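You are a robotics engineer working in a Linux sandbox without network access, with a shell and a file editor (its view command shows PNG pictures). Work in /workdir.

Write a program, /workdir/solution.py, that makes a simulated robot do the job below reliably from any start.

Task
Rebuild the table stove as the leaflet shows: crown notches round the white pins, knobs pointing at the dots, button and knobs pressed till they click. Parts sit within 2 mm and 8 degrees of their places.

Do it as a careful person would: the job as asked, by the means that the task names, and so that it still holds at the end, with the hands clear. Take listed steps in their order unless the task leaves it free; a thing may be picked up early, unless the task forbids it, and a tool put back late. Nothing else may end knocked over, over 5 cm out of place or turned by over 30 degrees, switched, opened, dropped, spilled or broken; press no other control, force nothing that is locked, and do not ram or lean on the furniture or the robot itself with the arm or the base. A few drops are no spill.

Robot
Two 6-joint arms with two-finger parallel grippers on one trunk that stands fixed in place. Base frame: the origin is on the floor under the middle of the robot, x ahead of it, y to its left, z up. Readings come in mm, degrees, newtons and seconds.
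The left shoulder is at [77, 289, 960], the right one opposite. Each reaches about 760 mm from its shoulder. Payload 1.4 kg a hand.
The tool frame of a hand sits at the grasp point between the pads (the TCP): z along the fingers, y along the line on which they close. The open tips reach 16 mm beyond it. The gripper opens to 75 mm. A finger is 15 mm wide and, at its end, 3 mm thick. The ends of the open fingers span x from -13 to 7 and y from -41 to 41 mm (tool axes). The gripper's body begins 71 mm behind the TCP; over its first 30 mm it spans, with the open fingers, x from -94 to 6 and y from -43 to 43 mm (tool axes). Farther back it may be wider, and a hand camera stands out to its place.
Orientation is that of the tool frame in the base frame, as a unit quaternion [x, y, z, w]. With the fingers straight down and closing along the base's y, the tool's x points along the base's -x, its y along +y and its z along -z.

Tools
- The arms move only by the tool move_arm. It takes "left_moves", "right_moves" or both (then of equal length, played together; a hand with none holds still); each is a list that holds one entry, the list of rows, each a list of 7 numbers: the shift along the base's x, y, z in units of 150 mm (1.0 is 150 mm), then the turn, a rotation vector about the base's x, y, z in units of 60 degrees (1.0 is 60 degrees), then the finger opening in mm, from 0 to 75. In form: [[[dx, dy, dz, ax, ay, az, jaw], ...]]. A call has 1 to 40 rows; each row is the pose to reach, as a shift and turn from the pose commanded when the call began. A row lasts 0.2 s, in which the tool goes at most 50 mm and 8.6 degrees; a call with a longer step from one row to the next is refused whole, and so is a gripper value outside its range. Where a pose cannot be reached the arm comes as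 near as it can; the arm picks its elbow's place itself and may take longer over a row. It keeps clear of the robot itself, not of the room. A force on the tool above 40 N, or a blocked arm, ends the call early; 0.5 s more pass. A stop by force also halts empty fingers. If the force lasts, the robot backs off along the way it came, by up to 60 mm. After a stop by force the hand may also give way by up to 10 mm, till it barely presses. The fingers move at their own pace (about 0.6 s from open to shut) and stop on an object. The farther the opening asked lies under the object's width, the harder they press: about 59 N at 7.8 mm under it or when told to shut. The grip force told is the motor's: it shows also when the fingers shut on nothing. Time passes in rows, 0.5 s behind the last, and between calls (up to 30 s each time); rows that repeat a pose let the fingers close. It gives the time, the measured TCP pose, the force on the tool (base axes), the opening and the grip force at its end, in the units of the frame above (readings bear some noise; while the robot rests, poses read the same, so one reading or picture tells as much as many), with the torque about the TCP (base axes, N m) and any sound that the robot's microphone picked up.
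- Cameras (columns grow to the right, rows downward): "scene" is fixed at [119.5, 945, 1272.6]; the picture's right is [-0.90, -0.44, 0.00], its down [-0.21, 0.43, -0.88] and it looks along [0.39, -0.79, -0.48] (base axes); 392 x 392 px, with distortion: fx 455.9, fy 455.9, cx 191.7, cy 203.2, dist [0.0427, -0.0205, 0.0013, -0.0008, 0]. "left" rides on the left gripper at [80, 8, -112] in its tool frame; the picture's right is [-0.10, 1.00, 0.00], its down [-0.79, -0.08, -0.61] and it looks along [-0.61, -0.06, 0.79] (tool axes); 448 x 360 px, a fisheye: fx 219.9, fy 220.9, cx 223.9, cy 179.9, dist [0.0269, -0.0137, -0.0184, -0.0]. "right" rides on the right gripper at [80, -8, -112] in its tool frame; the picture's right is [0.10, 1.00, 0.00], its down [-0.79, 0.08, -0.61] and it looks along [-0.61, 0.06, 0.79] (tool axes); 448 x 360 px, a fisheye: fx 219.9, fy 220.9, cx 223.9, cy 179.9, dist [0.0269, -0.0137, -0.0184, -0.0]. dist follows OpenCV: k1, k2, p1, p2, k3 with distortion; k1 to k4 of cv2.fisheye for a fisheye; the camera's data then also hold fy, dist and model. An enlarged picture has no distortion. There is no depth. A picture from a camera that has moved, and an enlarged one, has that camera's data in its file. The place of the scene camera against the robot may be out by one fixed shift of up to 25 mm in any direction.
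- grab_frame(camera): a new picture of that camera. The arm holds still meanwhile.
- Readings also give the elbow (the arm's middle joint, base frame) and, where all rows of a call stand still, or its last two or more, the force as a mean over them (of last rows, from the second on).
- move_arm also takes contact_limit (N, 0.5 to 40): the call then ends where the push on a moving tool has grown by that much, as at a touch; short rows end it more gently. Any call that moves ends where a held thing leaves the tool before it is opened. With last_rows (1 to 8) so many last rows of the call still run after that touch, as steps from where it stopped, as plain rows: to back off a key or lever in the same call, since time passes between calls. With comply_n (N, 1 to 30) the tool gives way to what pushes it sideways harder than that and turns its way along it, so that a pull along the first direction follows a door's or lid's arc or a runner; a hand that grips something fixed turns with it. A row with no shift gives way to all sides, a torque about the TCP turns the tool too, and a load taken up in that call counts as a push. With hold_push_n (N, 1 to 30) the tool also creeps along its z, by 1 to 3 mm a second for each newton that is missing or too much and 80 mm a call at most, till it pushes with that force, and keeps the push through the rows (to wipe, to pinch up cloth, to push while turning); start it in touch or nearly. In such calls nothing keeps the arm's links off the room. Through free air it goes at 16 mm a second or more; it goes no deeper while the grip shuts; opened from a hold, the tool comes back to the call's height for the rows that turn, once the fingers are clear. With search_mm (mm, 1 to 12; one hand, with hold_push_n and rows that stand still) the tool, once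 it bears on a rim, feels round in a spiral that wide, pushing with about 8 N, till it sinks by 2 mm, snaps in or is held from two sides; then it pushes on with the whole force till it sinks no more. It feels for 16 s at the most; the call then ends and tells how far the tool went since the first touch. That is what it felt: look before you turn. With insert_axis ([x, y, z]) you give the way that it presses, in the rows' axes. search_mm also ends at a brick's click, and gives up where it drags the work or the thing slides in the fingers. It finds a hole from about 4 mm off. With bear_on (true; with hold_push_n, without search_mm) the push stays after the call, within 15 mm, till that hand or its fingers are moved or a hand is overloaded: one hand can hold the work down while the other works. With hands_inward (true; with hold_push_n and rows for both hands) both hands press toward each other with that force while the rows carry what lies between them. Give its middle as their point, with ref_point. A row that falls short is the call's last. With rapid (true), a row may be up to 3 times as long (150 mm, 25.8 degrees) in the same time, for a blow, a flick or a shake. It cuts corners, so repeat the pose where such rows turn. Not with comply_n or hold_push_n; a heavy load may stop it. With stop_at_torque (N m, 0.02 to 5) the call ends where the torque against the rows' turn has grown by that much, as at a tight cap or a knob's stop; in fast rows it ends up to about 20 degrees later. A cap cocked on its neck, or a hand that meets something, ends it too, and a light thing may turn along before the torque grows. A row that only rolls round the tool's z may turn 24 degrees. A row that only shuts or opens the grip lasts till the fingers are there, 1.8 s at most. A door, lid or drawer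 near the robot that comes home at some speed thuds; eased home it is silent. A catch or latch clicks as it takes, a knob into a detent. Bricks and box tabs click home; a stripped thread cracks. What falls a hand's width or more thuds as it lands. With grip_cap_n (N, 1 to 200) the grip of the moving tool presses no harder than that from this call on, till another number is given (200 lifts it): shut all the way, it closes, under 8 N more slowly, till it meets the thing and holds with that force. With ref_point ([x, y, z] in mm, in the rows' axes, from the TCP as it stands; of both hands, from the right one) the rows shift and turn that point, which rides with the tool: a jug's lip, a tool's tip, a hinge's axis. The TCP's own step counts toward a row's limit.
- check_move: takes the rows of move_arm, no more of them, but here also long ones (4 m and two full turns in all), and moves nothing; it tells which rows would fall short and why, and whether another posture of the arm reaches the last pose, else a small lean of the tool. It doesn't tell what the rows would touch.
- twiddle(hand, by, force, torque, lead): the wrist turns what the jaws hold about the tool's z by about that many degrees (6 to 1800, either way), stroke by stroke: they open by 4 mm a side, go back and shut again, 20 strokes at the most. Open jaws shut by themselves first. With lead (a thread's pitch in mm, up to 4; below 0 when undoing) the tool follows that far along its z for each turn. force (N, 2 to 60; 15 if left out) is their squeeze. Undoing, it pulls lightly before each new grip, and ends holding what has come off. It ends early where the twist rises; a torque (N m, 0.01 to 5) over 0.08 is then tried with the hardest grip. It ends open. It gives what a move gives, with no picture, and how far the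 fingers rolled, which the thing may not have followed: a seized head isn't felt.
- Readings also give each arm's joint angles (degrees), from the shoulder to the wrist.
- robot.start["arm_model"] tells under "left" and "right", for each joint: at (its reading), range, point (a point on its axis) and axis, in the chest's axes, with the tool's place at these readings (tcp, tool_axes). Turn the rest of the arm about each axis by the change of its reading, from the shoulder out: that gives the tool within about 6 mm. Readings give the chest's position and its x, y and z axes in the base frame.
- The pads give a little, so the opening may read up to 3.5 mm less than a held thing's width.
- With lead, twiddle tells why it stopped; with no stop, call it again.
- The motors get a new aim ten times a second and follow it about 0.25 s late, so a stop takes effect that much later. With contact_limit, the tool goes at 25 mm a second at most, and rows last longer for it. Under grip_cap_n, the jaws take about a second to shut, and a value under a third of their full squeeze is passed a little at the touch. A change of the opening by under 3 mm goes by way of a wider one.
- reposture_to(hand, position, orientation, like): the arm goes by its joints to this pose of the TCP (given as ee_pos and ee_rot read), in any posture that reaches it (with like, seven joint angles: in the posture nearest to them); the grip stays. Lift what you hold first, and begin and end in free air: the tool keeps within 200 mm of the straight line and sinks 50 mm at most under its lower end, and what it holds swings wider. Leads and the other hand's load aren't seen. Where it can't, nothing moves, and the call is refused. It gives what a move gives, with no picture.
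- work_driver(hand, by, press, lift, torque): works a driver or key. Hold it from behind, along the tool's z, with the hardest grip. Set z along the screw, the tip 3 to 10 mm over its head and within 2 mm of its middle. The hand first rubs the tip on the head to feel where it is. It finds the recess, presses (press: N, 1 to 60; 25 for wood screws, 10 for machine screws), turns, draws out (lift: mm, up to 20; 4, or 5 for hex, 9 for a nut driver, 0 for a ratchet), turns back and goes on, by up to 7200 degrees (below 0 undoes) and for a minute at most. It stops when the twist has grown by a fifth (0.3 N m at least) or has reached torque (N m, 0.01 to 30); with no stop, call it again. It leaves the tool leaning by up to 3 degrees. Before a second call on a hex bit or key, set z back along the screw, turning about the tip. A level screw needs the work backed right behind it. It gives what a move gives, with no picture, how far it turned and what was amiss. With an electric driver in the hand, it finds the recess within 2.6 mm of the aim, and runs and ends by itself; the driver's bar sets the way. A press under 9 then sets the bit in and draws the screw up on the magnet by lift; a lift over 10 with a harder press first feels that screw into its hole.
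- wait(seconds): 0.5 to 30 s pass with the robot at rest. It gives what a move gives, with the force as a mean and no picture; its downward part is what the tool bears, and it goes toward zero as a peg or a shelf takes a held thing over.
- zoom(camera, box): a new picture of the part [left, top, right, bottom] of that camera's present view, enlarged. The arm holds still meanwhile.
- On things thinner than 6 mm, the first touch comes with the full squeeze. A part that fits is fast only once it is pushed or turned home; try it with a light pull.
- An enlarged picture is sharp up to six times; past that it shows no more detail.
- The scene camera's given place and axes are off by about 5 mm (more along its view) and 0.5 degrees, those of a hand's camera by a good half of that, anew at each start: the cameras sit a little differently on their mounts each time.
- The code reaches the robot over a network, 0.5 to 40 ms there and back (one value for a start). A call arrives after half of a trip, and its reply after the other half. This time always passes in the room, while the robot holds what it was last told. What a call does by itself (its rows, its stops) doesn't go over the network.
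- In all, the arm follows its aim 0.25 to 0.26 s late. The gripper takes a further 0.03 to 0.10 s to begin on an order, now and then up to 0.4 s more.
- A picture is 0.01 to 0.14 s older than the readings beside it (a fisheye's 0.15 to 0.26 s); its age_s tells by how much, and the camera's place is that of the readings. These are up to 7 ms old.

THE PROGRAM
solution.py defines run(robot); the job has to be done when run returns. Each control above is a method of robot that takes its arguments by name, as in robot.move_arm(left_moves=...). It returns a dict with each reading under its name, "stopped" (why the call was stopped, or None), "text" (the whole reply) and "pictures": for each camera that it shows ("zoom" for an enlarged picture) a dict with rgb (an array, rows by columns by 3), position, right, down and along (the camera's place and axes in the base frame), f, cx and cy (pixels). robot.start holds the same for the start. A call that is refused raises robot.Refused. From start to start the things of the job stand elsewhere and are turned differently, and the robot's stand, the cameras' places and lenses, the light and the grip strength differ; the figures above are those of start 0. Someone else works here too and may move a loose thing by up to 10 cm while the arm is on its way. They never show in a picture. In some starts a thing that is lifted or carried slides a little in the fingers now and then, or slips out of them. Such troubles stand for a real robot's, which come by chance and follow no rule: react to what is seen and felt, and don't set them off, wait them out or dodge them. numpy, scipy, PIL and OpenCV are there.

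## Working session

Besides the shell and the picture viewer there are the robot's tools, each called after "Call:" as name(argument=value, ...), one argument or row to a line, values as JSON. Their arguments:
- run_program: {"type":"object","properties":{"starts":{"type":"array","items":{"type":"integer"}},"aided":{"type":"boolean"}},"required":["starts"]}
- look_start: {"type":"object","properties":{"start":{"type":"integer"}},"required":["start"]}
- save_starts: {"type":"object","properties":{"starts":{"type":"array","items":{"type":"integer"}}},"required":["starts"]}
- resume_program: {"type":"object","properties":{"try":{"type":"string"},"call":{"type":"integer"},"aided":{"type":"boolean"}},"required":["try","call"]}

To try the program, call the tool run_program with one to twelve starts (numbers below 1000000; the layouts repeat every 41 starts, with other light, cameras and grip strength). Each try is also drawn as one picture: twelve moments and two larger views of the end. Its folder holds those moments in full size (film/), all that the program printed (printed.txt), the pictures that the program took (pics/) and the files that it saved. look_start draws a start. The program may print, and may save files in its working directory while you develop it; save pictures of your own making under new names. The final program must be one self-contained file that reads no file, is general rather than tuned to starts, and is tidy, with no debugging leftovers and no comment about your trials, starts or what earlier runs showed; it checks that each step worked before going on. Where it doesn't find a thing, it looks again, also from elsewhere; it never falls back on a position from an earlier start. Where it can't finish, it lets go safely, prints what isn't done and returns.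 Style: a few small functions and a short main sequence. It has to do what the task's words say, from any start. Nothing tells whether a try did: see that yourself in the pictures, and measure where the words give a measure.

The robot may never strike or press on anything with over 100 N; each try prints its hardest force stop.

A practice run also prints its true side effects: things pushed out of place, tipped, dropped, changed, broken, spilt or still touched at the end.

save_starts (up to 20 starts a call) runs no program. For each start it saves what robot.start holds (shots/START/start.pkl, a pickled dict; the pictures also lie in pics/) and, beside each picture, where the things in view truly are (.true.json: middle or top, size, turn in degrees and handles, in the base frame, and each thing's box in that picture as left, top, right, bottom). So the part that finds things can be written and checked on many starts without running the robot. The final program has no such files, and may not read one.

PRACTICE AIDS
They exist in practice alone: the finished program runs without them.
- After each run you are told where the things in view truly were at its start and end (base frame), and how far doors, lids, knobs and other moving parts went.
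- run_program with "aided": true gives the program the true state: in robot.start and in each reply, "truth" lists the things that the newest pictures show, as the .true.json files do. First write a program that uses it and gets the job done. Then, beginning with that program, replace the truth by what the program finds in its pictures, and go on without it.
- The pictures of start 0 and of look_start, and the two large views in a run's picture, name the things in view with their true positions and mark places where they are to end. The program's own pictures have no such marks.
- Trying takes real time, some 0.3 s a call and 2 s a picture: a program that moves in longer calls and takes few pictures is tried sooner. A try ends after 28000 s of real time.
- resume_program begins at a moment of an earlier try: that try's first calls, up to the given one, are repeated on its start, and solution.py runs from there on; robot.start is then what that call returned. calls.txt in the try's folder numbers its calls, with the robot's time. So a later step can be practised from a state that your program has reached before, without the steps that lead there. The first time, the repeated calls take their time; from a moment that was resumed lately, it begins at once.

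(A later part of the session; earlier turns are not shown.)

View /workdir/runs/046_start2086/film.png

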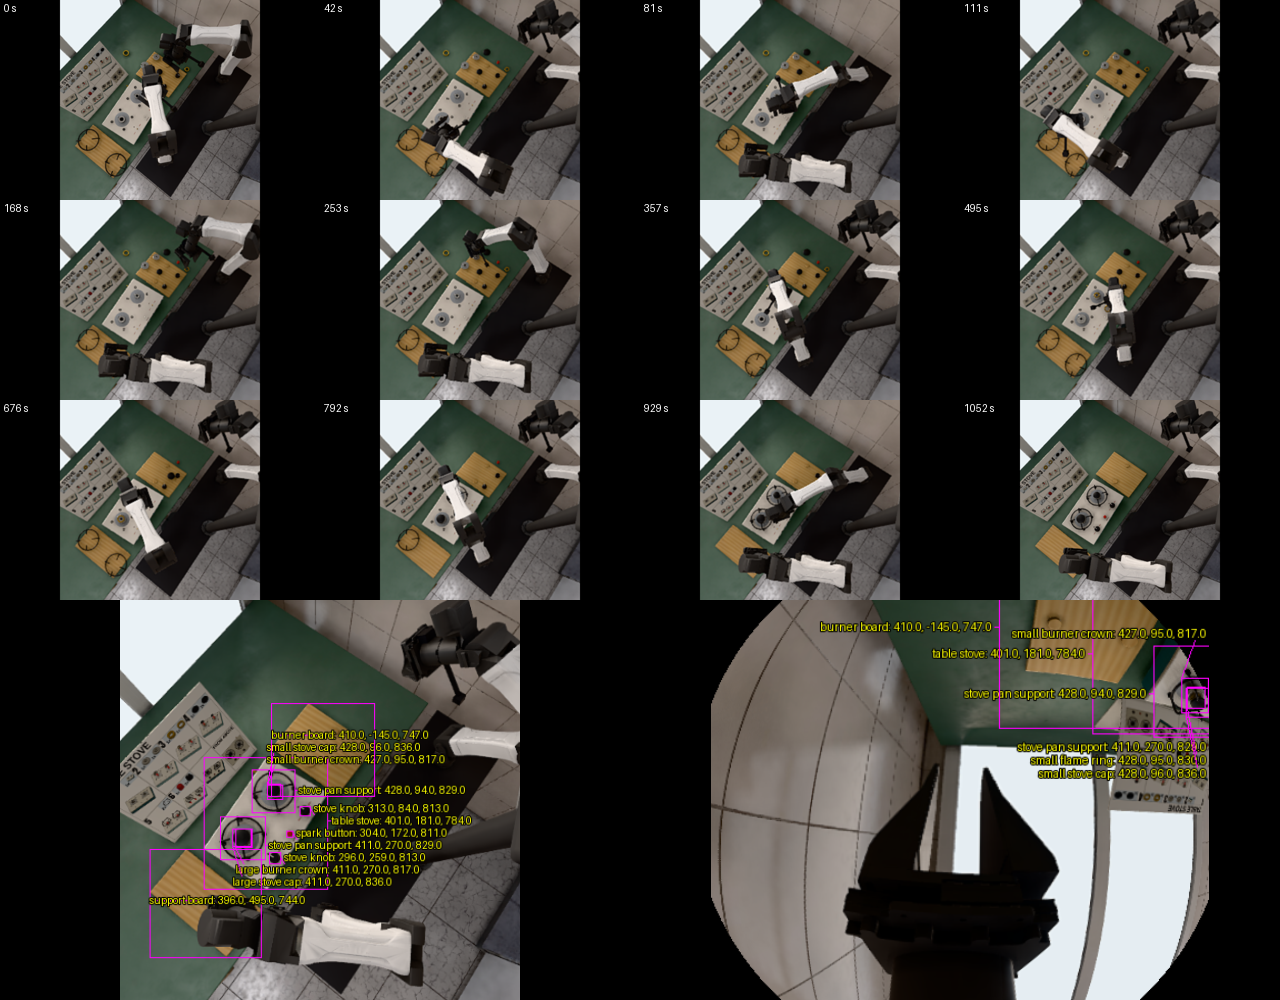

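View /workdir/dev/final_046.png

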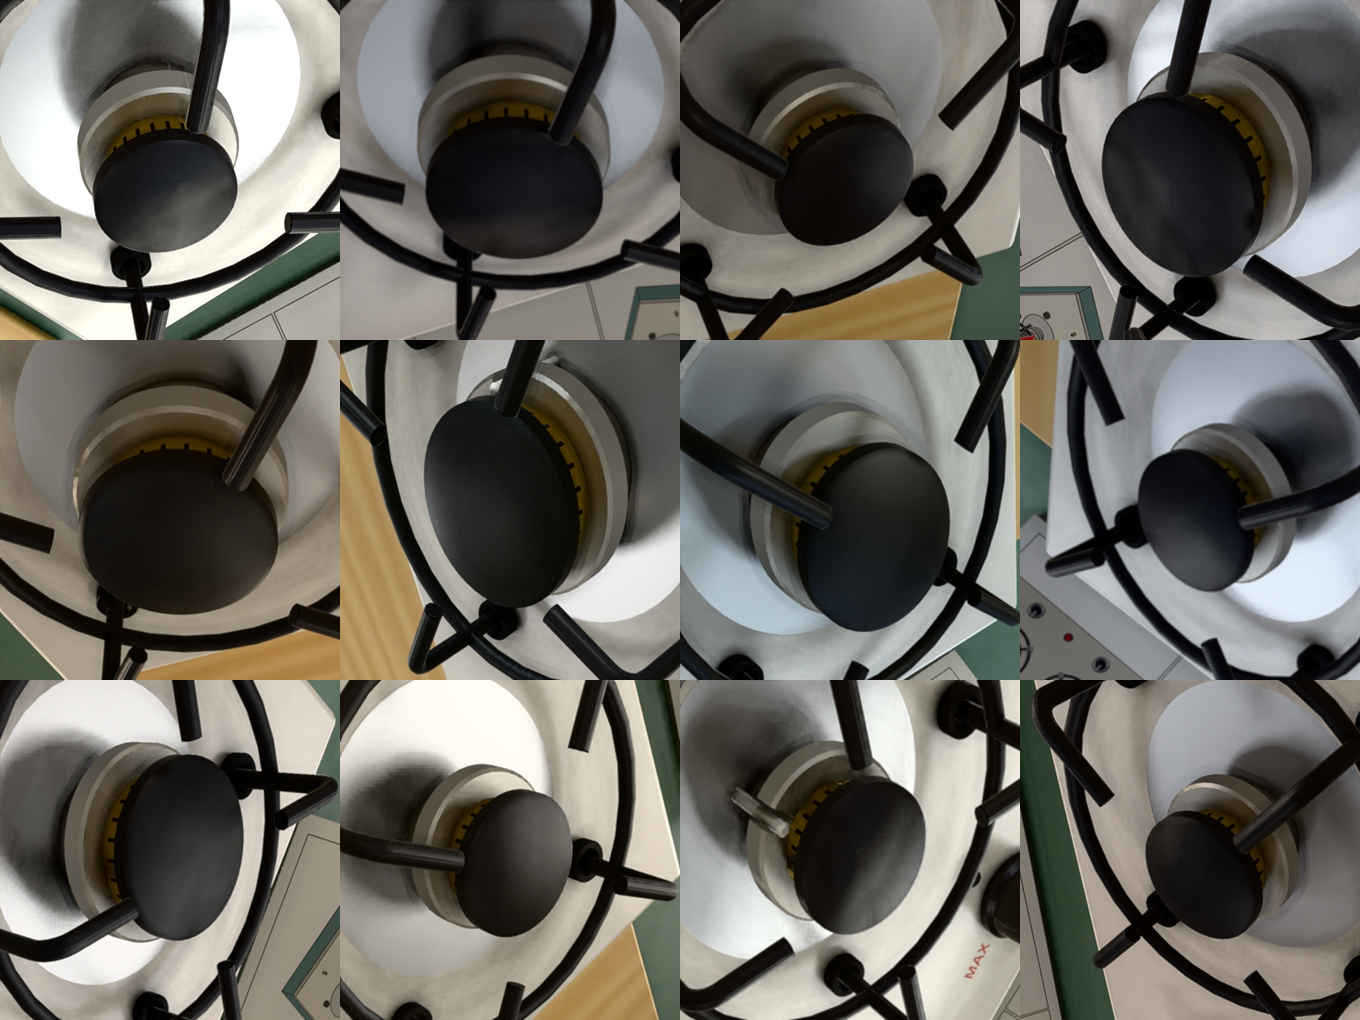

